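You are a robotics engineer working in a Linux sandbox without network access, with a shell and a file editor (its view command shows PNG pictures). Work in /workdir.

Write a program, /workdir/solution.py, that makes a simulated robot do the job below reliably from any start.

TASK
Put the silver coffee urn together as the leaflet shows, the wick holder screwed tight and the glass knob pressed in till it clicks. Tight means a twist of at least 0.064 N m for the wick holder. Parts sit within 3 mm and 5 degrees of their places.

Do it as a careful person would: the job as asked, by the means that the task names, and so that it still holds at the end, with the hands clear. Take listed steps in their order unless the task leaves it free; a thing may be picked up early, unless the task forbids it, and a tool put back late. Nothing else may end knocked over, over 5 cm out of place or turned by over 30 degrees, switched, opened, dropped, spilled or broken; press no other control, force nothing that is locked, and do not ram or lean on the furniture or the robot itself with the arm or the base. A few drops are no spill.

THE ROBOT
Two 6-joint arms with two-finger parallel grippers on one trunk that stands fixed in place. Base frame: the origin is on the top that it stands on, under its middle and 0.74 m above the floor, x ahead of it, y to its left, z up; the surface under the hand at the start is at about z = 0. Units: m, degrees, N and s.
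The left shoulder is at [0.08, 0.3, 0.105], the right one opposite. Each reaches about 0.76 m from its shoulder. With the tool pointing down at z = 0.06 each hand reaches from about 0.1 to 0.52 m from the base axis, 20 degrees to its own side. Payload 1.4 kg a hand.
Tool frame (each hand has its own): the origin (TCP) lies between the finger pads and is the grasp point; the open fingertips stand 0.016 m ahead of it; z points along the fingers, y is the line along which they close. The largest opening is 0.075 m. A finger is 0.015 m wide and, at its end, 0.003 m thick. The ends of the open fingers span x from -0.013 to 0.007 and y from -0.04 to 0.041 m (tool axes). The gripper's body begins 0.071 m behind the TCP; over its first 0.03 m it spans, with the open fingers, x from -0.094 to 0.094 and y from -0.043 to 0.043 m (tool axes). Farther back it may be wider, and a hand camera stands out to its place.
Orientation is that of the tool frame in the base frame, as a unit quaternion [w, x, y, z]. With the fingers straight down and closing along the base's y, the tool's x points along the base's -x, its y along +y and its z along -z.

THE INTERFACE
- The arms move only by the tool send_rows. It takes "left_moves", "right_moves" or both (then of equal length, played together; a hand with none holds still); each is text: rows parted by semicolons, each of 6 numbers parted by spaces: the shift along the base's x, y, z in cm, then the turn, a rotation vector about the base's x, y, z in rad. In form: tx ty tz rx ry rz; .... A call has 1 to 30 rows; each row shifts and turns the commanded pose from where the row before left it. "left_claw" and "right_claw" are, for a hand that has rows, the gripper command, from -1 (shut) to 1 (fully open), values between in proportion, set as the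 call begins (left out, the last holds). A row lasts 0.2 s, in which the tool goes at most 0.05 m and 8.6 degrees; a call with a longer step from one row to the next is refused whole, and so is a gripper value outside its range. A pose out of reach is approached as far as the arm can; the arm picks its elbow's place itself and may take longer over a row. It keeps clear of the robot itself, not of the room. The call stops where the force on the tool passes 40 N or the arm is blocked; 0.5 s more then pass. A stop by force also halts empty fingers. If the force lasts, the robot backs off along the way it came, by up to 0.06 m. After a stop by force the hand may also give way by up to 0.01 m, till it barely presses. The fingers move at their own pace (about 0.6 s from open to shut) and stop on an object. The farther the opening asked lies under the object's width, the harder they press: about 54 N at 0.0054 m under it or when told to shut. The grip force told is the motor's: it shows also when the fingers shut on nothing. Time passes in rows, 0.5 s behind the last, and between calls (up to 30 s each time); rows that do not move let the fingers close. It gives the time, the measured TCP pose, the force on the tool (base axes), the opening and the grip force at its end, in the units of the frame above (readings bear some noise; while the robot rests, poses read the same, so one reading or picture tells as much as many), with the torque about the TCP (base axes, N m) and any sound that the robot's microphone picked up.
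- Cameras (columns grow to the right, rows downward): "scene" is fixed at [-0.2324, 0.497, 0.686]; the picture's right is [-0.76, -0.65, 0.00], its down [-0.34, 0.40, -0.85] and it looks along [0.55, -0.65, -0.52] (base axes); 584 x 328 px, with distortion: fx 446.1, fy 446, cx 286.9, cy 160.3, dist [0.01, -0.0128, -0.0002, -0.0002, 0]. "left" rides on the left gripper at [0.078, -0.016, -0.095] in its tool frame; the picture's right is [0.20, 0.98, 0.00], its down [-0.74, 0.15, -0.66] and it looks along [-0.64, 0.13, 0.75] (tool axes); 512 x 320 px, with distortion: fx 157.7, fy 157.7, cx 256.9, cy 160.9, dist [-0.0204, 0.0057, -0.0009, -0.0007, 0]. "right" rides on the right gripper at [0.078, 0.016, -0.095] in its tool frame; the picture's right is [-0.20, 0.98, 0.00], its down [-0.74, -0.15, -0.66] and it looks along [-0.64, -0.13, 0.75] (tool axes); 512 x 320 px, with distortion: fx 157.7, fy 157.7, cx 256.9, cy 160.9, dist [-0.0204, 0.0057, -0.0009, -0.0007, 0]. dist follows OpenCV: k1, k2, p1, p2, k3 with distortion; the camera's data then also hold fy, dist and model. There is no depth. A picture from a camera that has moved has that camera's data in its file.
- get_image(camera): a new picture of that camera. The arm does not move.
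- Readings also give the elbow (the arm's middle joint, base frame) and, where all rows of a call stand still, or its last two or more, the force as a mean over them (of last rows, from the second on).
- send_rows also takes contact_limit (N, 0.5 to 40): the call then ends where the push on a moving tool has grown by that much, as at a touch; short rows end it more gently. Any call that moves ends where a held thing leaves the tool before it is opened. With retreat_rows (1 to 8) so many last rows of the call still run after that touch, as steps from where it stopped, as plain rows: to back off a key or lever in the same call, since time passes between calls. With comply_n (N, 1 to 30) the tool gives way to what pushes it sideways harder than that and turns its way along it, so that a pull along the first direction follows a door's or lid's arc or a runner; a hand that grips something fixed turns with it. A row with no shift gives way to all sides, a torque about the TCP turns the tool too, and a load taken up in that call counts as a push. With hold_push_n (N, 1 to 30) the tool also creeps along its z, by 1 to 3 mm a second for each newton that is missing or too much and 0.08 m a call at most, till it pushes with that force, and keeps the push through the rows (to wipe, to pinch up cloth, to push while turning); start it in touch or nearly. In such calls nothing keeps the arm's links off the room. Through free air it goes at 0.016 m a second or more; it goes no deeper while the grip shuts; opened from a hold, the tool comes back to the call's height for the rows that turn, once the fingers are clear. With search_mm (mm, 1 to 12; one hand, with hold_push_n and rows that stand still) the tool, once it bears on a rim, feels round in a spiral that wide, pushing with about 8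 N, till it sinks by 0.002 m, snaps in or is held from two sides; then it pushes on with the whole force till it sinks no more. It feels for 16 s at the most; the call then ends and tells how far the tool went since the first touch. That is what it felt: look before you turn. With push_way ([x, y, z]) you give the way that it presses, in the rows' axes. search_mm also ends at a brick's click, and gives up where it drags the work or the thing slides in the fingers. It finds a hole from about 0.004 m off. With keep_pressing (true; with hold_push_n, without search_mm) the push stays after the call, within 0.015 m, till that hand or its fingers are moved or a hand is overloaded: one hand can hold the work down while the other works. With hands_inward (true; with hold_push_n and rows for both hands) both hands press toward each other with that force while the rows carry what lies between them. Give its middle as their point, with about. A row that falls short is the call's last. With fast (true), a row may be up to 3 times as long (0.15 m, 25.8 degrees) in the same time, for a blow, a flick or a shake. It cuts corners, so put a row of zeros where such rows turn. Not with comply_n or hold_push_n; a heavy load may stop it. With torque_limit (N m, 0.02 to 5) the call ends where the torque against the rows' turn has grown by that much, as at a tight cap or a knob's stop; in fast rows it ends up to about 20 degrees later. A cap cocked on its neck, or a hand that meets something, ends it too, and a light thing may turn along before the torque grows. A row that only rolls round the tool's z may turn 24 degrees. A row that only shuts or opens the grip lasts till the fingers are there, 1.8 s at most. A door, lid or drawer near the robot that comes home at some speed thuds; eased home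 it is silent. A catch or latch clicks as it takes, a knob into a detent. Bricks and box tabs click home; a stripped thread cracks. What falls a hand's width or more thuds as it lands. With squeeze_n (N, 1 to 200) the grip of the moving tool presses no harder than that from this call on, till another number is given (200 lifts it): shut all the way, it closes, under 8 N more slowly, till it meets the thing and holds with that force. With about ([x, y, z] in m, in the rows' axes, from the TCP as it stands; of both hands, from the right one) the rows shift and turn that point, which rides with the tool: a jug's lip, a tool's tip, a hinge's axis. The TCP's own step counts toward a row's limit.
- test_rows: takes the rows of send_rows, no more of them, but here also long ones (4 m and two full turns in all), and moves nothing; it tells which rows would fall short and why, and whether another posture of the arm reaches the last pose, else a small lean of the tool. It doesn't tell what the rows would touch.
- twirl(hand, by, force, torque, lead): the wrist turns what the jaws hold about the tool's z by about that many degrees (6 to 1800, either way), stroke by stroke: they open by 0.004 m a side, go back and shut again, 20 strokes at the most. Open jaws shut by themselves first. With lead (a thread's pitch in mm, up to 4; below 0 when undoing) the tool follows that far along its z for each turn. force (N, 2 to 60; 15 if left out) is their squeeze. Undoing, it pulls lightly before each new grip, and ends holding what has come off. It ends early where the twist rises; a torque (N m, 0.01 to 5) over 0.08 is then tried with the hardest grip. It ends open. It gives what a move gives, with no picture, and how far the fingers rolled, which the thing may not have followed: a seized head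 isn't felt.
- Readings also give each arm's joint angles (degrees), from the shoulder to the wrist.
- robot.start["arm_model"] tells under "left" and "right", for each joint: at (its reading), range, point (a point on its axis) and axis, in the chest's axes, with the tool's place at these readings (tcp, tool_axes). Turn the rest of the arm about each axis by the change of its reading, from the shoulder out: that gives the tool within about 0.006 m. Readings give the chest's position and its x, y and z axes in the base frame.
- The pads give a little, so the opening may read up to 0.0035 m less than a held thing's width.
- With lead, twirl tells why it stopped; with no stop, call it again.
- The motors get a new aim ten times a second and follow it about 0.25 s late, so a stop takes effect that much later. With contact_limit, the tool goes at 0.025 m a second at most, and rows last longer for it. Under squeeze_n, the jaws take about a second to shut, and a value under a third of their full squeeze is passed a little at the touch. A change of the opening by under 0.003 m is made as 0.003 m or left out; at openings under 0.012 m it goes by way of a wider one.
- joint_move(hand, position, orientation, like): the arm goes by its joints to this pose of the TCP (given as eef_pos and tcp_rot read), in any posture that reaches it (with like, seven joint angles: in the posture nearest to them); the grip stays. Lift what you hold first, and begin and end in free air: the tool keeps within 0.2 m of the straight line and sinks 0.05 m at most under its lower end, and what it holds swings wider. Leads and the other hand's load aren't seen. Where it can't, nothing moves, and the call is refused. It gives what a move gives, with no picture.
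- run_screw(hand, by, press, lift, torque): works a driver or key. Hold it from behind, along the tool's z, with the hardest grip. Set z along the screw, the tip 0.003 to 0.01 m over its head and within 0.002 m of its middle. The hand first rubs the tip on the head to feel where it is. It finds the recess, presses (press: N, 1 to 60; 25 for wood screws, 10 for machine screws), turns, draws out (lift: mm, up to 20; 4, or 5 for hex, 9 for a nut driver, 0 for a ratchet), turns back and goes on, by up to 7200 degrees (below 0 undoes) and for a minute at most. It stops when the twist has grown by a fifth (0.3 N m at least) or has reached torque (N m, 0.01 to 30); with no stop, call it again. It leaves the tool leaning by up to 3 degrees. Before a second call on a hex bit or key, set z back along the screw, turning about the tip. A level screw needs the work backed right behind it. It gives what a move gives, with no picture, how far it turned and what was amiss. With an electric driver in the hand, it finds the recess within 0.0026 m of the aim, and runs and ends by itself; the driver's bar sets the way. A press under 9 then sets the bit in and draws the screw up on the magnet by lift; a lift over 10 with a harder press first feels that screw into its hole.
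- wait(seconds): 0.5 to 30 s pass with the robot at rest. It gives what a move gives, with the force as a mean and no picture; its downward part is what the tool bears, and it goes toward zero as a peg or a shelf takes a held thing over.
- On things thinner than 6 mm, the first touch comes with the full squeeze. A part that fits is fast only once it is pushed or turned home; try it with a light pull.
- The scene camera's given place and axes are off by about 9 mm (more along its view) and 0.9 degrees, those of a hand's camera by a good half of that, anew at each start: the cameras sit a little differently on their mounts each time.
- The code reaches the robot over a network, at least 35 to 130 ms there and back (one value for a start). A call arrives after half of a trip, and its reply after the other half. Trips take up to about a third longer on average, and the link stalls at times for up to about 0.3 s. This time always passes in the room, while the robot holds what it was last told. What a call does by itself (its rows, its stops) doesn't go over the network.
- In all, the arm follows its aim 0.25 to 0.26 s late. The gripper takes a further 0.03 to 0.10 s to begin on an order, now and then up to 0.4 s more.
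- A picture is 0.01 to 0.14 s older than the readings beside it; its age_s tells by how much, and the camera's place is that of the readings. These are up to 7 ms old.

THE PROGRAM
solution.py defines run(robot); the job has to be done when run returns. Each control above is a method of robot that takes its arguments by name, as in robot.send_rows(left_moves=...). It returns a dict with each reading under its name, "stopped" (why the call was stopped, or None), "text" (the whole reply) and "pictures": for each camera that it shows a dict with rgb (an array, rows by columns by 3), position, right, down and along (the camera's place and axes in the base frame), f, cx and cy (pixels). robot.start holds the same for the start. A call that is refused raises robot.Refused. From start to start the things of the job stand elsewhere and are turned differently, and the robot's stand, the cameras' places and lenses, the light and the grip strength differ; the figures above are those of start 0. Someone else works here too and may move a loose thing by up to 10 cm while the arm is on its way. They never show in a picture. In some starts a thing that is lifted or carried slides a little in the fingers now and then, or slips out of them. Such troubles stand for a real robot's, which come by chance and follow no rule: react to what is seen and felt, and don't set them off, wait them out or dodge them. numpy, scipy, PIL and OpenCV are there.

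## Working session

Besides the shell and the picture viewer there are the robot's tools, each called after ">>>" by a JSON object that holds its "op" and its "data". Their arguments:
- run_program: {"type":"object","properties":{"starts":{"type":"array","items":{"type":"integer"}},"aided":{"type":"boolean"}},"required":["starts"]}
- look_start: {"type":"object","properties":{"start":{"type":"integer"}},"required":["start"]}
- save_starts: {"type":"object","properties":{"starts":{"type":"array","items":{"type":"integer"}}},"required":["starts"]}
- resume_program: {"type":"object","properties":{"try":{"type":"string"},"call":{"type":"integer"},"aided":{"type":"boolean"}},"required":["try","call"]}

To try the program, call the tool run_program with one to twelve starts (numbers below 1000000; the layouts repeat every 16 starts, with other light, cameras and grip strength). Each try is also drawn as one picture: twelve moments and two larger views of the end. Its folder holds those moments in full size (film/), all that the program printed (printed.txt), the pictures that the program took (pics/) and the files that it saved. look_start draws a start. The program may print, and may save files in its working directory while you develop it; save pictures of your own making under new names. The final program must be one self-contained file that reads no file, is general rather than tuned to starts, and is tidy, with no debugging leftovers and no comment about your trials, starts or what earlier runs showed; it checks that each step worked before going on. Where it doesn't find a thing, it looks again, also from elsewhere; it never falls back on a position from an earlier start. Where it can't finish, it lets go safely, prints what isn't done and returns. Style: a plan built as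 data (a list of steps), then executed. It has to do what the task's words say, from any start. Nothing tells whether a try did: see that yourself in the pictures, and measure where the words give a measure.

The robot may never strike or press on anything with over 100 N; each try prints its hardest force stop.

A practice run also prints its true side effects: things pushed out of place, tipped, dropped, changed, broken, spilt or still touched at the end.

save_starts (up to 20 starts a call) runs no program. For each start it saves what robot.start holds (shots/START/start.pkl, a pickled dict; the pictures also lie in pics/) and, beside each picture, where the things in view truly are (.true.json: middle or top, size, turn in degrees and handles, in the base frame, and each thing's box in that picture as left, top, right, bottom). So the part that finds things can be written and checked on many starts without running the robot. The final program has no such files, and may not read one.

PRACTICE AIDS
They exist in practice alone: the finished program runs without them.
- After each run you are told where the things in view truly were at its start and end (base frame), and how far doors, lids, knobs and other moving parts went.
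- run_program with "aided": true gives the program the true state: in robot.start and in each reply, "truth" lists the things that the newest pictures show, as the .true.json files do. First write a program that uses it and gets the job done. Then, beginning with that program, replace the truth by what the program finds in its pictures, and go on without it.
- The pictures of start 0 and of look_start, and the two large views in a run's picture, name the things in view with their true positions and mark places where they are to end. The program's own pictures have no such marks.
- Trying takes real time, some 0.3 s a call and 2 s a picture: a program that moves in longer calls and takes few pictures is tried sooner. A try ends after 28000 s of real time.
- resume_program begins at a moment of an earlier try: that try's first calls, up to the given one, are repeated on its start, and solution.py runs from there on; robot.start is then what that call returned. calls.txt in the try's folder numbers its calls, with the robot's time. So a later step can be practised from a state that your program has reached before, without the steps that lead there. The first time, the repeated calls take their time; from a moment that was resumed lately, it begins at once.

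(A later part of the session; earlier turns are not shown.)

```bash
cd /workdir && cat mk.sh && cd dev && wc -l head.py kin.py calib.py grip.py shapes.py fit.py scan.py glass.py hand.py scene.py plan.py job.py && cat head.py kin.py
```

```text
#!/bin/bash
# usage: mk.sh [-f] extra... -> solution.py ; -f = final (drops #LOG lines and the dev harness)
cd /workdir/dev; CORE="head kin calib grip shapes fit scan glass hand scene plan job"
if [ "$1" = "-f" ]; then for m in $CORE; do grep -v -e '#DEV$' -e '#LOG$' $m.py; done > /workdir/solution.py
else for m in $CORE harness "$@"; do grep -v '#DEV$' $m.py; done > /workdir/solution.py; fi
python3 -m py_compile /workdir/solution.py
    12 head.py
   157 kin.py
   168 calib.py
    21 grip.py
   151 shapes.py
   108 fit.py
    86 scan.py
    65 glass.py
   207 hand.py
   192 scene.py
   192 plan.py
   568 job.py
  1927 total
import copy
import heapq
import re
from collections import namedtuple
from itertools import product

import cv2
import numpy as np
from scipy import ndimage, sparse
from scipy.spatial import ConvexHull
from scipy.spatial.distance import cdist
from scipy.spatial.transform import Rotation
from head import *  #DEV

# ---------------------------------------------------------------- geometry
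UP = np.array([0.0, 0.0, 1.0])
FINGERS_DOWN = np.diag([-1.0, 1.0, -1.0])


def rot(axis, degrees):
    c, s = np.cos(np.radians(degrees)), np.sin(np.radians(degrees))
    if axis == "x":
        return np.array([[1, 0, 0], [0, c, -s], [0, s, c]])
    if axis == "y":
        return np.array([[c, 0, s], [0, 1, 0], [-s, 0, c]])
    return np.array([[c, -s, 0], [s, c, 0], [0, 0, 1]])


def from_rotvec(v):
    return Rotation.from_rotvec(v).as_matrix()


def to_rotvec(m):
    return Rotation.from_matrix(m).as_rotvec()


def unit(v):
    v = np.asarray(v, float)
    return v / np.linalg.norm(v)


def frame(rotation=None, origin=(0.0, 0.0, 0.0)):
    t = np.eye(4)
    if rotation is not None:
        t[:3, :3] = rotation
    t[:3, 3] = origin
    return t


def inverse(t):
    return frame(t[:3, :3].T, -t[:3, :3].T @ t[:3, 3])


def apply(t, points):
    return np.asarray(points) @ t[:3, :3].T + t[:3, 3]


def wrap(degrees):
    return (degrees + 180.0) % 360.0 - 180.0


def lifted(pose, height, way=UP):
    return frame(None, height * way) @ pose


def slant(a, b=np.eye(4)):
    """Degrees between the z axes of two poses."""
    return float(np.degrees(np.arccos(np.clip(a[:3, 2] @ b[:3, 2], -1, 1))))


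def levelled(pose, up=UP):
    """The pose tipped about its origin until its z axis points up."""
    axis = np.cross(pose[:3, 2], up)
    angle = np.arctan2(np.linalg.norm(axis), pose[:3, 2] @ up)
    return frame(from_rotvec(angle * unit(axis + 1e-12 * pose[:3, 0])) @ pose[:3, :3], pose[:3, 3])


def tool_axes(heading, pitch=0.0):
    """Fingers down, then raised by pitch toward the heading; the jaws close level."""
    return rot("z", heading) @ rot("y", -pitch) @ FINGERS_DOWN


# -------------------------------------------------------------- kinematics
SIDE = {"left": 1.0, "right": -1.0}
UPPER_ARM, FOREARM, WRIST_DROP = 0.264, np.array([0.245, 0.0, 0.06]), 0.074
WRIST_TO_TCP = np.array([-0.044, 0.0, -0.1663])
JOINT_RANGE = np.array([[-148, 148], [-88, 118], [2, 175], [-88, 88], [-88, 88], [-118, 118]], float)


def arm_base(hand):
    return np.array([0.06, 0.3 * SIDE[hand], 0.105])


def joints_of(reading, hand):
    a, s = reading[hand + "_joint angles"], SIDE[hand]
    return np.array([-s * a[0], a[1], a[3], a[4], s * (a[5] - 90.0), s * a[6]])


def links(hand, q):
    """Frames of shoulder, elbow, wrist pitch, wrist yaw, roll and tool."""
    shoulder = frame(rot("z", q[0]), arm_base(hand)) @ frame(rot("y", q[1]), (0.02, 0, 0))
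    elbow = shoulder @ frame(rot("y", q[2] - 90), (0, 0, UPPER_ARM))
    pitch = elbow @ frame(rot("y", q[3] - 90), FOREARM)
    yaw = pitch @ frame(rot("x", q[4]), (0, 0, -WRIST_DROP))
    roll = yaw @ frame(rot("z", q[5]))
    return shoulder, elbow, pitch, yaw, roll, roll @ frame(FINGERS_DOWN, WRIST_TO_TCP)


def forward(hand, q):
    return links(hand, q)[-1]


def solve_joints(hand, tool):
    """Joint angles for a tool pose, or None where the arm is too short."""
    roll = tool[:3, :3] @ FINGERS_DOWN
    wrist = tool[:3, 3] - roll @ WRIST_TO_TCP - arm_base(hand)
    heading = np.degrees(np.arctan2(wrist[1], wrist[0]))
    local = rot("z", -heading) @ roll
    lean = np.degrees(np.arctan2(local[0, 2], local[2, 2]))
    side = -np.degrees(np.arcsin(np.clip(local[1, 2], -1, 1)))
    spin = np.degrees(np.arctan2(local[1, 0], local[1, 1]))
    x, _, z = rot("z", -heading) @ wrist + WRIST_DROP * rot("y", lean)[:, 2] - (0.02, 0, 0)
    fore, span = np.linalg.norm(FOREARM), np.hypot(x, z)
    if not abs(UPPER_ARM - fore) + 0.02 < span < UPPER_ARM + fore - 0.004:
        return None
    shoulder = np.degrees(np.arctan2(x, z) - np.arccos((UPPER_ARM**2 + span**2 - fore**2) / (2 * UPPER_ARM * span)))
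    bend = np.degrees(np.arccos((span**2 - UPPER_ARM**2 - fore**2) / (2 * UPPER_ARM * fore)))
    elbow = bend + np.degrees(np.arctan2(FOREARM[2], FOREARM[0]))
    return np.array([heading, shoulder, elbow, lean - shoulder - elbow + 180, side, spin])


def tool_reading(reading, hand):
    w, x, y, z = reading[hand + "_tcp_rot"]
    return frame(Rotation.from_quat([x, y, z, w]).as_matrix(), reading[hand + "_eef_pos"])


def jacobian(hand, q, point):
    """Shift of a point on the hand (m) and turn of the hand (rad) for each degree of each joint."""
    shoulder, elbow, pitch, yaw, roll, _ = links(hand, q)
    origins = np.array([arm_base(hand)] + [f[:3, 3] for f in (shoulder, elbow, pitch, yaw, roll)])
    axes = np.array([UP, shoulder[:3, 1], elbow[:3, 1], pitch[:3, 1], yaw[:3, 0], roll[:3, 2]])
    return np.radians(np.vstack([np.cross(axes, point - origins).T, axes.T]))


def gravity_torques(hand, q, load):
    """Rough torque (N m) of the links' weight, and of a held load (kg, place in the tool frame), at each joint."""
    shoulder, elbow, pitch, yaw, roll, tool = links(hand, q)
    masses = [(1.2, apply(shoulder, (0, 0, 0.132))), (1.0, apply(elbow, (0.12, 0, 0.05))),
              (0.4, apply(pitch, (0, 0, -0.05))), (0.35, apply(yaw, (0, 0, -0.02))),
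              (0.6, apply(roll, (-0.02, 0, -0.08))), (load[0], apply(tool, load[1]))]
    torques = np.zeros(6)
    for i, (mass, place) in enumerate(masses):
        torques[:i + 2] += np.degrees(-9.81 * mass * jacobian(hand, q, place)[2, :i + 2])
    return torques


def pose_gap(a, b):
    """Shift and rotation vector, in base axes, that take pose b to pose a."""
    return np.r_[a[:3, 3] - b[:3, 3], to_rotvec(a[:3, :3] @ b[:3, :3].T)]


def motor_angles(reading, hand):
    """Joint angles, sharpened by the finer reading of the tool's pose."""
    q = joints_of(reading, hand)
    tool = forward(hand, q)
    weight = np.repeat([1 / 0.00012, 1 / 0.001], 3)
    j = jacobian(hand, q, tool[:3, 3]) * weight[:, None]
    gap = pose_gap(tool_reading(reading, hand), tool) * weight
    return q + np.linalg.solve(j.T @ j + np.eye(6) / 0.045**2, j.T @ gap)
```

```bash
cd /workdir/dev && cat hand.py
```

```text
from glass import *  #DEV

# --------------------------------------------------------------------- arms
WIDEST = 0.075
STIFFNESS = np.array([1.4, 1.4, 1.4, 0.175, 0.175, 0.175])
ROW_GRAIN = np.repeat([0.0001, np.radians(0.01)], 3)
# A fading tremor (degrees) that frees the joints from their friction while it hardly moves the tool.
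TREMOR = np.outer(np.r_[np.linspace(0.8, 0.2, 10), 0] * (-1.0)**np.arange(11), (0.6, 1, -1, 1, -1, 1))


class Trouble(Exception):
    """A step did not go as planned."""


class Link:
    """The robot's calls, its last reading and the sounds that it has heard."""

    def __init__(self, robot):
        self.robot, self.reading, self.sounds = robot, robot.start, ""
        self.hands = {name: Hand(self, name) for name in SIDE}

    def send(self, **order):
        try:
            self.reading = self.listen(self.robot.send_rows(**order))
        except self.robot.Refused as refusal:
            raise Trouble(f"a move is refused: {refusal}") from refusal
        for hand in self.hands.values():
            hand.update()
        return self.reading

    def picture(self, camera):
        return self.listen(self.robot.get_image(camera=camera))["pictures"][camera]

    @property
    def clicked(self):
        return "snap" in self.sounds or "click" in self.sounds

    def listen(self, reply):
        self.sounds += f" {reply.get('heard', '')}"
        return reply


class Hand:
    """One arm: where it truly is, what it holds, and the moves that it can make."""

    def __init__(self, link, name):
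        self.link, self.name, self.model = link, name, ArmModel(name, link.reading)
        self.motors = motor_angles(link.reading, name)
        self.aim, self.command = self.motors.copy(), forward(name, self.motors)
        self.flank, self.trim = np.zeros(6), np.zeros(6)
        self.held, self.hold, self.grip = None, None, None

    def update(self):
        motors = motor_angles(self.link.reading, self.name)
        moved = motors - self.motors
        self.motors, self.flank = motors, np.clip(self.flank + np.where(np.abs(moved) > 0.08, moved / 0.14, 0), -1, 1)

    @property
    def load(self):
        return (MASS[self.held], apply(self.hold, SHAPES[self.held].middle)) if self.held else NO_LOAD

    @property
    def joints(self):
        return self.motors + self.model.bend(gravity_torques(self.name, self.motors, self.load), self.flank)

    @property
    def tool(self):
        return self.pose_at(self.joints)

    @property
    def width(self):
        return self.link.reading[self.name + "_grip_width"]

    @property
    def lag(self):
        """How far the tool is from its command."""
        return pose_gap(forward(self.name, self.motors), forward(self.name, self.aim))

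    @property
    def twist(self):
        return self.link.reading[self.name + "_ft_torque"][2]

    @property
    def holds(self):
        """Whether the opening is that of the grip."""
        span = self.grip.span / 1000
        return max(span - 0.0045, span / 2) < self.width < span + 0.004

    def pose_at(self, joints):
        return self.model.foot @ forward(self.name, joints)

    def room(self, joints):
        """Degrees left to the nearest joint stop."""
        motors = joints - self.model.params[OFFSET]
        return np.min([motors - JOINT_RANGE[:, 0], JOINT_RANGE[:, 1] - motors])

    def solve(self, tool, room=1.0):
        joints = solve_joints(self.name, inverse(self.model.foot) @ tool)
        return joints if joints is not None and self.room(joints) >= room else None

    def reach(self, tool):
        joints = self.solve(tool, 0)
        if joints is None:
            raise Trouble(f"a pose is out of the {self.name} arm's reach")
        return joints

    def bearing(self, point):
        x, y, _ = np.asarray(point) - arm_base(self.name)
        return np.degrees(np.arctan2(y, x))

    def distance(self, pose):
        return np.linalg.norm((pose[:3, 3] - arm_base(self.name))[:2])

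    def polar(self, inward, radius, height, turn, pitch, roll=0.0):
        """A tool pose about the arm's base, mirrored for the two sides."""
        sign = -SIDE[self.name]
        place = arm_base(self.name) * (1, 1, 0) + rot("z", sign * inward) @ (radius, 0, height)
        return frame(tool_axes(sign * (inward + turn), pitch) @ rot("z", sign * roll), place)

    def arc(self, start, end, step=0.025):
        """Joint angles from start to end, in steps of one row."""
        poses = [forward(self.name, q) for q in np.linspace(start, end, 5)]
        gaps = np.array([pose_gap(a, b) for a, b in zip(poses, poses[1:])])
        rows = 4 * max(np.linalg.norm(gaps[:, :3], axis=1).max() / step, np.linalg.norm(gaps[:, 3:], axis=1).max() / (4 * step))
        return list(np.linspace(start, end, int(rows) + 2)[1:])

    def line(self, start, end, step=0.008):
        """Joint angles that take the tool straight from pose to pose, or None."""
        gap = pose_gap(end, start)
        shares = np.linspace(0, 1, int(max(np.linalg.norm(gap[:3]) / step, np.linalg.norm(gap[3:]) / 0.08)) + 2)[1:]
        path = [self.solve(frame(from_rotvec(s * gap[3:]) @ start[:3, :3], start[:3, 3] + s * gap[:3]), 0) for s in shares]
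        return None if any(q is None for q in path) else path

    def aim_for(self, joints):
        """The command under which the arm comes to rest at these true joint angles."""
        torques = gravity_torques(self.name, joints, self.load)
        droop = (torques - gravity_torques(self.name, joints, NO_LOAD)) / STIFFNESS
        return joints - self.model.bend(torques, 0) - droop + self.trim

    def rows(self, aims):
        """The rows that lead through these motor angles, and the commanded pose that they end in."""
        command, rows = self.command, []
        for aim in aims:
            step = np.rint(pose_gap(forward(self.name, aim), command) / ROW_GRAIN) * ROW_GRAIN
            command = frame(from_rotvec(step[3:]) @ command[:3, :3], command[:3, 3] + step[:3])
            rows.append(" ".join(f"{value:.7f}" for value in step * np.repeat([100, 1], 3)))
        return {self.name + "_moves": ";".join(rows)}, command

    def allows(self, start, end):
        """Whether the robot would let the arm go from start to end, so near to its own body."""
        aims = np.vstack([np.linspace(self.aim, self.aim_for(start), 11)[1:], np.linspace(self.aim_for(start), self.aim_for(end), 11)[1:]])
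        verdict = self.link.robot.test_rows(**self.rows(aims)[0])["text"]
        return all(int(row) <= 10 for row in re.findall(r"\d+", verdict.split("(")[0]))

    def send(self, aims, width=None, **options):
        """Commands motor angles row by row."""
        rows, command = self.rows(aims)
        if width is not None:
            options[self.name + "_claw"] = 2 * min(width, WIDEST) / WIDEST - 1
        reply = self.link.send(**rows, **options)
        self.aim, self.command = np.array(aims[-1]), command
        note_call(self, rows | options)  #LOG
        if reply["stopped"] or "out of reach" in reply["text"]:
            self.aim, self.command = self.motors.copy(), forward(self.name, self.motors)
            raise Trouble(f"the {self.name} arm has stopped: {reply['stopped'] or 'out of reach'}")

    def follow(self, path, **options):
        if path is None:
            raise Trouble("a pose is out of the arm's reach")
        aims = [self.aim_for(joints) for joints in path]
        aims = self.arc(self.aim, aims[0], 0.033)[:-1] + aims
        for first in range(0, len(aims), 30):
            self.send(aims[first:first + 30], **options)

    def steer(self, goal, **options):
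        self.follow(self.line(self.tool, goal), **options)

    def glide(self, goal):
        """A short, slow move that ends with the joints free of friction; returns what is left to the goal."""
        aim = self.aim_for(self.reach(goal))
        way = self.arc(self.aim, aim, 0.005)[-19:]
        self.send(way[:-1] + list(aim + TREMOR))
        self.flank = np.zeros(6)
        return pose_gap(goal, self.tool)[:3]

    def settle(self, goal, tolerance=0.0005, tries=6):
        """Trims the command until the tool stands at the goal."""
        for attempt in range(tries):
            gap = self.glide(goal)
            if np.linalg.norm(gap * (1, 1, 0.5)) < tolerance or np.linalg.norm(gap) > 0.012:
                break
            self.trim += (0.5 if attempt else 0.9) * (self.reach(goal) - self.joints)
        return gap

    def leaning(self, joints, push):
        """By how much the motors have to be commanded on for the tool to push straight down (N)."""
        return np.degrees(jacobian(self.name, joints, forward(self.name, joints)[:3, 3])[2]) * -push / STIFFNESS

    def ease(self):
        """Takes the command back to where the tool is."""
        self.send(self.arc(self.aim, self.motors, 0.01))

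    def jaws(self, width, **options):
        self.send([self.aim], width, **options)

    def look(self):
        return prepare(View(self.link.picture(self.name), self.model, self.motors, self.flank, self.load, self.width))
```

```bash
cd /workdir/dev && cat scene.py
```

```text
from hand import *  #DEV

# ---------------------------------------------------------------- the table
LOOSE = np.array([0.01, 0.01, 0.01, 0.2, 0.2, 0.2])
KNOWN = np.array([0.001, 0.001, 0.0007, 0.012, 0.012, 0.012])
WORK_AREA = np.array([(0.08, -0.75), (0.5, 0.55)])
BY_SIZE = ("pot", "stand", "lid", "basket", "spreader", "burner", "stem", "wick holder", "knob")
CONVINCING, PLAIN = 0.3, 0.42
CLUTTER = 0.06


def first(pair):
    return pair[0]


def middle_of(name, pose):
    return apply(pose, SHAPES[name].middle)


def variants(name, pose):
    """The pose, and the same tipped a little about the part's middle."""
    middle = middle_of(name, pose)
    tips = [rot("z", bearing) @ rot("y", 14) @ rot("z", -bearing) for bearing in range(0, 360, 60) if not SHAPES[name].glass]
    return [pose] + [frame(tip, middle) @ frame(None, -middle) @ pose for tip in tips]


def fallen_axes(name):
    """The ways in which a part may lie, or lean on something."""
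    shape = SHAPES[name]
    size = np.hypot(shape.radius, shape.height / 2)
    return [rot("z", bearing) @ rot("y", tilt) for tilt in {0, 16, 32, 48, *shape.resting_tilts()}
            for bearing in np.linspace(0, 360, int(800 * size * np.sin(np.radians(tilt))) + 1, endpoint=False)]


def hand_body(hand, width):
    """Points on the hand, in the tool's frame, and the radius of the ball round each."""
    levels = np.array([16, 11, 6, 0, -7, -15, -24, -36, -50, -70]) / 1000
    points = [PALM, list(product((-0.094, -0.06, -0.025, 0.012), np.linspace(-0.045, 0.045, 5), [-0.071])),
              list(product(np.linspace(-0.081, -0.008, 6), np.linspace(-1, 1, 9) * (width / 2 + 0.025), [-0.047]))]
    for side in (-1, 1):
        corners = finger_corners(width, side)[::-1].reshape(len(FINGER_SECTIONS), 12)
        rings = np.column_stack([np.interp(levels, corners[:, 2], column) for column in corners.T]).reshape(-1, 4, 3)
        points += [rings.reshape(-1, 3), (rings[:, :2] + rings[:, 2:]).reshape(-1, 3) / 2]
    points, camera = np.vstack(points), hand.model.mount[:3, 3]
    balls = [(*camera, 0.02), (0.05, camera[1], -0.108, 0.01), (0.025, camera[1], -0.118, 0.012), (-0.044, 0, -0.125, 0.045), (-0.044, 0, -0.17, 0.045)]
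    return np.vstack([points, np.array(balls)[:, :3]]), np.r_[np.zeros(len(points)), np.array(balls)[:, 3]]


def arm_body(hand, joints):
    """The middles of balls, of 0.05 m radius, that cover the arm from shoulder to wrist."""
    shoulder, elbow, pitch = links(hand.name, joints)[:3]
    return apply(hand.model.foot, np.vstack([apply(shoulder, np.linspace(0.06, UPPER_ARM, 5)[:, None] * UP),
                                             apply(elbow, np.linspace(FOREARM * UP, FOREARM, 6)),
                                             apply(pitch, [(0, 0, -0.04), (0, 0, -0.08), (0.05, 0, -0.08)])]))


def distance_to_bar(points, start, end):
    way = end - start
    share = np.clip((points - start) @ way / (way @ way), 0, 1)
    return np.linalg.norm(points - start - share[:, None] * way, axis=1)


def leaflet_faces(landmarks):
    """The planes that bound the leaflet: its printed face, its two ends and its top."""
    points = landmarks[(landmarks[:, 2] > 0.11) & (np.abs(landmarks[:, :2]).max(1) < 0.8)]
    if len(points) < 100:
        return np.array([[0, 0, 0, 1.0]])
    middle, normal, near = np.median(points, 0), np.array([-1.0, 0, 0]), points
    for limit in (0.1, 0.04, 0.02, 0.01):
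        near = points[np.abs((points - middle) @ normal) < limit]
        middle = near.mean(0)
        normal = np.linalg.eigh(np.cov(near.T))[1][:, 0]
    along = unit(np.cross(normal, UP))
    ways = [(-np.sign(normal @ middle) * normal, 50, 0.005), (along, 99, 0.04), (-along, 99, 0.04), (UP, 99, 0.03)]
    return np.array([np.r_[way, -np.percentile(near @ way, rank) - margin] for way, rank, margin in ways])


class Scene:
    """Where the parts and the obstacles are believed to be."""

    def __init__(self, landmarks=np.zeros((0, 3))):
        self.poses, self.table, self.leaflet = {}, 0.0, leaflet_faces(landmarks)
        self.refuted = {name: [] for name in SHAPES}
        self.open_ground = ConvexHull([arm_base(hand)[:2] + (x, 0) for hand in SIDE for x in (0, 0.1)])

    def put(self, name, pose):
        """Notes a part's pose, and that the ground from the arms to there is free of clutter."""
        self.poses[name] = pose
        rim = middle_of(name, pose)[:2] + SHAPES[name].radius * SPOKES[::9]
        self.open_ground = ConvexHull(np.vstack([self.open_ground.points[self.open_ground.vertices], rim]))

    def without(self, name):
        rest = copy.copy(self)
        rest.poses = {other: pose for other, pose in self.poses.items() if other != name}
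        return rest

    def screens(self, name):
        return [(SHAPES[other], pose) for other, pose in self.poses.items() if other != name]

    def clearance(self, name, pose):
        """How far a part in that pose would be from the others; below zero where another fills the place."""
        skin, least = apply(pose, SHAPES[name].skin), 0.06
        for shape, other in self.screens(name):
            apart = np.linalg.norm((middle_of(name, pose) - apply(other, shape.middle))[:2])
            if apart < 0.6 * (shape.radius + SHAPES[name].radius):
                return -0.06
            if apart < 0.2:
                least = min(least, shape.distance(apply(inverse(other), skin)).min())
        return least

    def refit(self, name, pose, views, spread):
        """A fit of a part among the others. Glass has faint edges, so its tint counts too."""
        fit = Fit(SHAPES[name], pose, views, spread, self.screens(name))
        if SHAPES[name].glass:
            fit.score *= max(1, 1.5 * tint_score(name, fit.pose, views)[0])
        return fit

    def fit(self, name, guesses, views):
        """The best fit from several guesses at a part's pose."""
        fits = [self.refit(name, guess, views, LOOSE) for guess in guesses]
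        best = max(fits, key=lambda fit: fit.score - 0.02 * (fit is not fits[0]))
        return self.refit(name, best.pose, views, LOOSE)

    def search(self, name, views, tiles, levels, fallen=False):
        """The best fit of a part anywhere on the tiles, or None."""
        axes = fallen_axes(name) if fallen and not SHAPES[name].glass else [np.eye(3)]
        found = [item for level, turned in product(levels, axes) for item in scan(name, SHAPES[name].laid(turned, level * UP), tiles)]
        trials = []
        for _, pose in sorted(found, key=first, reverse=True):
            middle = middle_of(name, pose)
            nearest = best_views(views, middle, 5, 0.5)
            refuted = any(np.linalg.norm((middle - place)[:2]) < 0.015 for place in self.refuted[name])
            if nearest and not refuted and self.clearance(name, pose) > -0.005:
                fit = self.fit(name, [pose], nearest)
                belief = min(1.0, 2 * tint_score(name, fit.pose, nearest)[0])
                trials.append((belief * fit.score, belief, [fit.pose] + variants(name, pose)[1:], nearest))
            if len(trials) == (15 if fallen else 5):
                break
        if not trials:
            return None
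        _, belief, guesses, nearest = max(trials, key=first)
        fit = self.fit(name, guesses, nearest)
        fit.score *= belief
        note("search", name, fallen, [round(trial[0], 2) for trial in trials], round(belief, 2), round(fit.score, 2), fit.pose[:3, 3] * 1000, round(slant(fit.pose), 1))  #LOG
        if name in FOLD:
            fit.pose = fit_turn(SHAPES[name], fit.pose, best_views(views, middle_of(name, fit.pose), 10, 0.5), range(0, FOLD[name], 3))
        return fit if fit.score > CONVINCING else None

    def search_round(self, name, views, point, reach, fallen=True):
        """The best fit of a part near a point: upright if that fits plainly, else lying any way."""
        tiles = tiles_over(views, np.maximum(point[:2] - reach, WORK_AREA[0] - 0.05), np.minimum(point[:2] + reach, WORK_AREA[1] + 0.05))
        levels = [self.table, self.table + BOARD]
        fits = [self.search(name, views, tiles, levels)]
        if fallen and not (fits[0] and fits[0].score > 0.5):
            fits.append(self.search(name, views, tiles, levels, True))
        return max(filter(None, fits), key=lambda fit: fit.score, default=None)

    def floor(self, points):
        """The height under each point: a board's, a little less round a part that lies lower, and more where there may be clutter."""
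        edges = self.open_ground.equations
        outside = np.max(points[:, :2] @ edges[:, :2].T + edges[:, 2], 1)
        heights = self.table + BOARD + CLUTTER * np.clip((outside - 0.05) / 0.04, 0, 1)
        for name, pose in self.poses.items():
            if name != "plinth":
                near = np.sum((points[:, :2] - middle_of(name, pose)[:2])**2, 1) < (SHAPES[name].radius + 0.03)**2
                heights[near] = np.minimum(heights[near], max(pose[2, 3] + np.min(SHAPES[name].skin @ pose[2, :3]), self.table - 0.002))
        return heights

    def gaps(self, hand, path, width, carried=None, ignore=()):
        """The least distance, along a path, from the arm and what it carries to each obstacle."""
        body, radius = hand_body(hand, width)
        if carried:
            name, hold = carried
            body, radius = np.vstack([body, apply(hold, SHAPES[name].skin)]), np.r_[radius, SHAPES[name].skin_radius]
        clouds = [apply(hand.pose_at(joints), body) for joints in path]
        base = arm_base(hand.name)
        own = min(np.min(distance_to_bar(cloud, base, links(hand.name, joints)[1][:3, 3]) - radius) for cloud, joints in zip(clouds, path))
        points, radius = np.vstack(clouds), np.tile(radius, len(path))
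        low = points[:, 2] - radius < self.table + CLUTTER + 0.07
        gaps = [own - 0.04, np.min(distance_to_bar(points, base, base * (1, 1, 0)) - radius) - 0.055,
                np.min(np.hypot(points[:, 0], points[:, 1]) - radius) - 0.055,
                np.min(points[low, 2] - radius[low] - self.floor(points[low]), initial=0.06)]
        points = np.vstack([points] + [arm_body(hand, joints) for joints in path])
        radius = np.r_[radius, np.full(len(points) - len(radius), 0.05)]
        gaps.append(np.min(np.max(points @ self.leaflet[:, :3].T + self.leaflet[:, 3], 1) - radius))
        for name, pose in self.poses.items():
            near = np.sum((points - middle_of(name, pose))**2, 1) < (radius + SHAPES[name].radius + SHAPES[name].height / 2 + 0.06)**2
            if name in ignore or not near.any():
                gaps.append(0.06)
            else:
                gaps.append(np.min(SHAPES[name].distance(apply(inverse(pose), points[near])) - radius[near]))
        return np.minimum(gaps, 0.06)
```

```bash
cd /workdir/dev && cat plan.py
```

```text
from scene import *  #DEV

# ----------------------------------------------------------------- planning
Grip = namedtuple("Grip", "span height depth offset pitch squeeze")
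Grasp = namedtuple("Grasp", "grip spin pitch side")
# In mm: the width gripped, the height of the grip on the part, how far past the TCP it lies on the pads and how far
# from the part's axis; then the best pitch of the fingers (degrees) and the squeeze (N). A part is put in with its
# first grip; the second serves to stand it up.
GRIPS = {
    "burner": [Grip(44.8, 12.5, 11.5, 0, 5, 30)],
    "wick holder": [Grip(26, 6.5, 12, 0, 0, 30)],
    "stand": [Grip(5.5, 56, 5, 33.2, 10, 200), Grip(5.3, 2.7, 5, 46.5, 150, 200)],
    "pot": [Grip(3.2, 81, 3, 41.3, 20, 200)],
    "stem": [Grip(5.2, 81, 8, 0, 35, 200), Grip(5.2, 54, 13, 0, 60, 200)],
    "basket": [Grip(13, 25, 8, 0, 30, 200), Grip(60, 16, 6, 0, 60, 20)],
    "spreader": [Grip(13, 11, 12, 0, 20, 200), Grip(62, 1.5, 12, 0, 120, 20)],
    "lid": [Grip(26.6, 29.5, 12, 0, 25, 200)],
    "knob": [Grip(26.6, 15, 11, 0, 25, 30)],
}
HOVER, LEEWAY, HANDY = 0.045, 0.015, 0.28


def opening(grip, slack=0.014):
    return min(grip.span / 1000 + slack, WIDEST)


def carried(hand):
    return (hand.held, hand.hold) if hand.held else None


def cheapest(options, *stages):
    """The best of some (price, thing) once each stage has added its price. Stages are asked only where it matters."""
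    queue = sorted((price, k, 0, thing) for k, (price, thing) in enumerate(options))
    while queue and queue[0][0] < np.inf:
        price, k, done, thing = heapq.heappop(queue)
        if done == len(stages):
            return price, thing
        heapq.heappush(queue, (price + stages[done](thing), k, done + 1, thing))
    return np.inf, None


def route(scene, hand, goal, width):
    """Legs of joint angles that lead to the goal clear of everything, and low where a part is carried."""
    start, load = hand.joints, carried(hand)
    needed = np.minimum(np.minimum(scene.gaps(hand, [start], width, load), scene.gaps(hand, [goal], width, load)) - 0.002, LEEWAY)

    def free(a, b):
        path = hand.arc(a, b, 0.015)
        return all(np.all(scene.gaps(hand, part, width, load) >= needed) for part in (path[len(path) // 2 % 5::5], path)) and hand.allows(a, b)

    def price(*stops):
        heights = np.array([forward(hand.name, joints)[2, 3] if load else 0 for joints in stops])
        return np.linalg.norm(np.diff(stops, axis=0) * (3, 3, 3, 1.5, 1, 0.7), axis=1) @ (1 + 12 * (heights[1:] + heights[:-1]))

    if free(start, goal):
        return [goal]
    random, vias = np.random.default_rng(0), []
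    for spread in np.linspace(0.15, 1, 700):
        near = hand.pose_at(start + random.uniform(-0.1, 1.1) * (goal - start))
        aside, rise = spread * random.normal(0, 0.07, 2), spread * random.uniform(0, 0.25)
        heading = hand.bearing(near[:3, 3])
        turn = rot("z", heading + spread * random.normal(0, 30)) @ rot("y", spread * random.uniform(-50, 15)) @ rot("z", -heading)
        joints = hand.solve(frame(turn @ near[:3, :3], near[:3, 3] + (*aside, rise)), 3)
        if joints is not None and np.all(scene.gaps(hand, [joints], width, load) >= needed + 0.005):
            vias.append(joints)
    for via in sorted(vias, key=lambda via: price(start, via, goal)):
        if free(start, via) and free(via, goal):
            return [via, goal]
    outward, inward = [via for via in vias[::2] if free(start, via)], [via for via in vias[1::2] if free(via, goal)]
    for pair in sorted(product(outward[-40:], inward[-40:]), key=lambda pair: price(start, *pair, goal))[::3]:
        if free(*pair):
            return [*pair, goal]
    raise Trouble(f"the {hand.name} arm has no clear way")


def strain(scene, hand, start, tool, width, ignore=(), strict=True):
    """How awkward it is for the hand to come straight from a start to a pose; infinite if it can't."""
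    room, margin = (4, 0.0005) if strict else (1, -0.002)
    if hand.solve(tool, room) is None or hand.solve(start, room) is None:
        return np.inf
    path = hand.line(start, tool, 0.012)
    gaps = scene.gaps(hand, path, width, None, ignore) if path else -np.ones(1)
    if gaps.min() < margin:
        return np.inf
    crowding = np.sum(np.maximum(1 - gaps / LEEWAY, 0)**2)
    return 3 * crowding + 2 * max(1 - min(map(hand.room, path)) / 10, 0)**2 + (path[-1][4] / 45)**2 + (path[-1][5] / 100)**2


def veto(hand, start, tool, spare=0.004):
    """Infinite if the robot wouldn't let the hand come from a start to a pose, with a little to spare."""
    inward = -spare * rot("z", hand.bearing(tool[:3, 3]))[:, 0]
    ends = [hand.solve(frame(None, inward) @ pose, 0) for pose in (start, lifted(tool, -spare))]
    return 0 if all(joints is not None for joints in ends) and hand.allows(*ends) else np.inf


def grasp_pose(grasp):
    """The tool's pose in the part's frame."""
    grip = grasp.grip
    on_part = frame(rot("z", grasp.spin)) @ frame(tool_axes(0, grasp.pitch), (0, grasp.side * grip.offset / 1000, grip.height / 1000))
    return on_part @ frame(None, (0.001, 0, -grip.depth / 1000))


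def approach(pose, grasp, distance):
    """The tool's pose, some way short of a grasp: above it, or along the part's axis where a finger goes inside a rim."""
    way = np.sign(np.cos(np.radians(grasp.pitch))) * pose[:3, 2] if grasp.grip.offset else UP
    return lifted(pose @ grasp_pose(grasp), distance, way)


def grasps(name, pose, direct):
    """Priced grasps from above: those with which a part can be put in directly, or else all."""
    downhill, options = np.degrees(np.arctan2(-pose[2, 1], -pose[2, 0])), []
    for grip in GRIPS[name][:1] if direct else GRIPS[name]:
        pitches = grip.pitch + (np.arange(-35, 31, 5) if direct else np.arange(-180, 180, 10))
        for spin, pitch, side in product(range(0, 360, 10), pitches, (1, -1) if grip.offset else (1,)):
            _, across, ahead = pose[2, :3] @ rot("z", downhill + spin) @ tool_axes(0, pitch)
            if ahead < -0.25 and abs(across) < 0.43:
                options.append((np.log1p(((pitch - grip.pitch) / 15)**2) + 6 * across**2, Grasp(grip, downhill + spin, pitch, side)))
    return options


def best_placing(scene, hand, grip, hold, targets, rise, strict=True):
    """The price of setting a part down at the best of some priced targets, and that target."""
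    def ends(target):
        return lifted(target, rise) @ inverse(hold), target @ inverse(hold)

    return cheapest(targets, lambda target: strain(scene, hand, *ends(target), opening(grip, 0.009), strict=strict),
                    lambda target: veto(hand, *ends(target), 0.004 if strict else 0.001))


def best_grasp(scene, hand, name, direct, targets_for, rise):
    """The grasp that suits both taking a part and setting it down at one of the targets for that hold, or None."""
    pose, others, placings = scene.poses[name], scene.without(name), {}

    def ends(grasp):
        return approach(pose, grasp, HOVER), approach(pose, grasp, 0)

    def placing(grasp):
        kind, hold = grasp._replace(spin=round(grasp.spin) % 90 if name == "pot" else 0), inverse(grasp_pose(grasp))
        if kind not in placings:
            placings[kind] = best_placing(others, hand, grasp.grip, hold, targets_for(hold), rise)[0]
        return placings[kind]

    return cheapest(grasps(name, pose, direct), lambda grasp: strain(scene, hand, *ends(grasp), opening(grasp.grip)),
                    placing, lambda grasp: veto(hand, *ends(grasp)))[1]


def free_spots(scene, places, name, user):
    """Places where parts have stood, or between them, priced by how crowded they are and how handy for a hand."""
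    spots = [(a + b) / 2 for k, a in enumerate(places) for b in places[k:] if np.linalg.norm(a - b) < 0.19]
    clearances = [scene.clearance(name, frame(None, spot)) for spot in spots]
    return [(((np.linalg.norm((spot - arm_base(user.name))[:2]) - HANDY) / 0.08)**2 + 2 - clearance / 0.03, spot)
            for spot, clearance in zip(spots, clearances) if clearance > 0.006]


def spot_targets(hand, name, hold, spots, limit):
    """Priced poses, tilted less than a limit, in which a held part could be set down: the more upright the better.
    One that won't stand yet is best laid across the arm, where the wrist can lean either way."""
    targets = []
    for turn, pitch in product(range(-90, 91, 30), range(-50, 71, 10)):
        turned = frame(tool_axes(turn, pitch) @ hold[:3, :3])
        laid = SHAPES[name].laid((levelled(turned) if slant(turned) < 7 else turned)[:3, :3], np.zeros(3))
        awkward = slant(laid) / 6 + (slant(laid) > 40) * (90 - abs(turn)) / 10
        if slant(laid) < limit:
            targets += [(price + awkward, frame(rot("z", hand.bearing(spot)), spot) @ laid) for price, spot in spots]
    return targets


def stations(scene, hand, name, wishes, width, aims):
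    """Joint angles for a good look at a part, one set for each wished turn and pitch; aims are its places in the tool's frame."""
    shape, pose, chosen = SHAPES[name], scene.poses[name], []
    top = middle_of(name, pose) + 0.3 * shape.height * UP
    marks = apply(pose, shape.skin[::len(shape.skin) // 25])
    screens = [(other, inverse(place)) for other, place in scene.screens(name) if np.linalg.norm(place[:2, 3] - top[:2]) < 0.15]
    options = [(turn, pitch, aim[2] - aims[0][2], frame(tool_axes(hand.bearing(top) + turn, pitch), top) @ frame(None, -aim))
               for turn, pitch, aim in product(range(-105, 106, 15), range(-40, 61, 10), aims)]

    def blindness(tool):
        joints = hand.solve(tool, 3)
        if joints is None or scene.gaps(hand, [joints], width).min() < LEEWAY:
            return np.inf
        eye = apply(tool, hand.model.mount[:3, 3])
        hidden = np.any([other.blocks(apply(to_other, marks), apply(to_other, eye)) for other, to_other in screens] + [np.zeros(len(marks), bool)], 0)
        return 4 * hidden.mean() + sum(6 * max(1 - np.linalg.norm(eye - apply(other, hand.model.mount[:3, 3])) / 0.04, 0) for other in chosen)

    for wish in wishes:
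        priced = [(25 * farther + ((turn - wish[0]) / 20)**2 + ((pitch - wish[1]) / 20)**2, tool) for turn, pitch, farther, tool in options]
        tool = cheapest(priced, blindness, lambda tool: veto(hand, lifted(tool, 0.004), tool))[1]
        if tool is None:
            raise Trouble(f"the {hand.name} hand can't get a look at the {name}")
        chosen.append(tool)
    stops = [hand.solve(tool) for tool in chosen]
    return min(stops, stops[::-1], key=lambda order: np.linalg.norm(order[0] - hand.joints))
```

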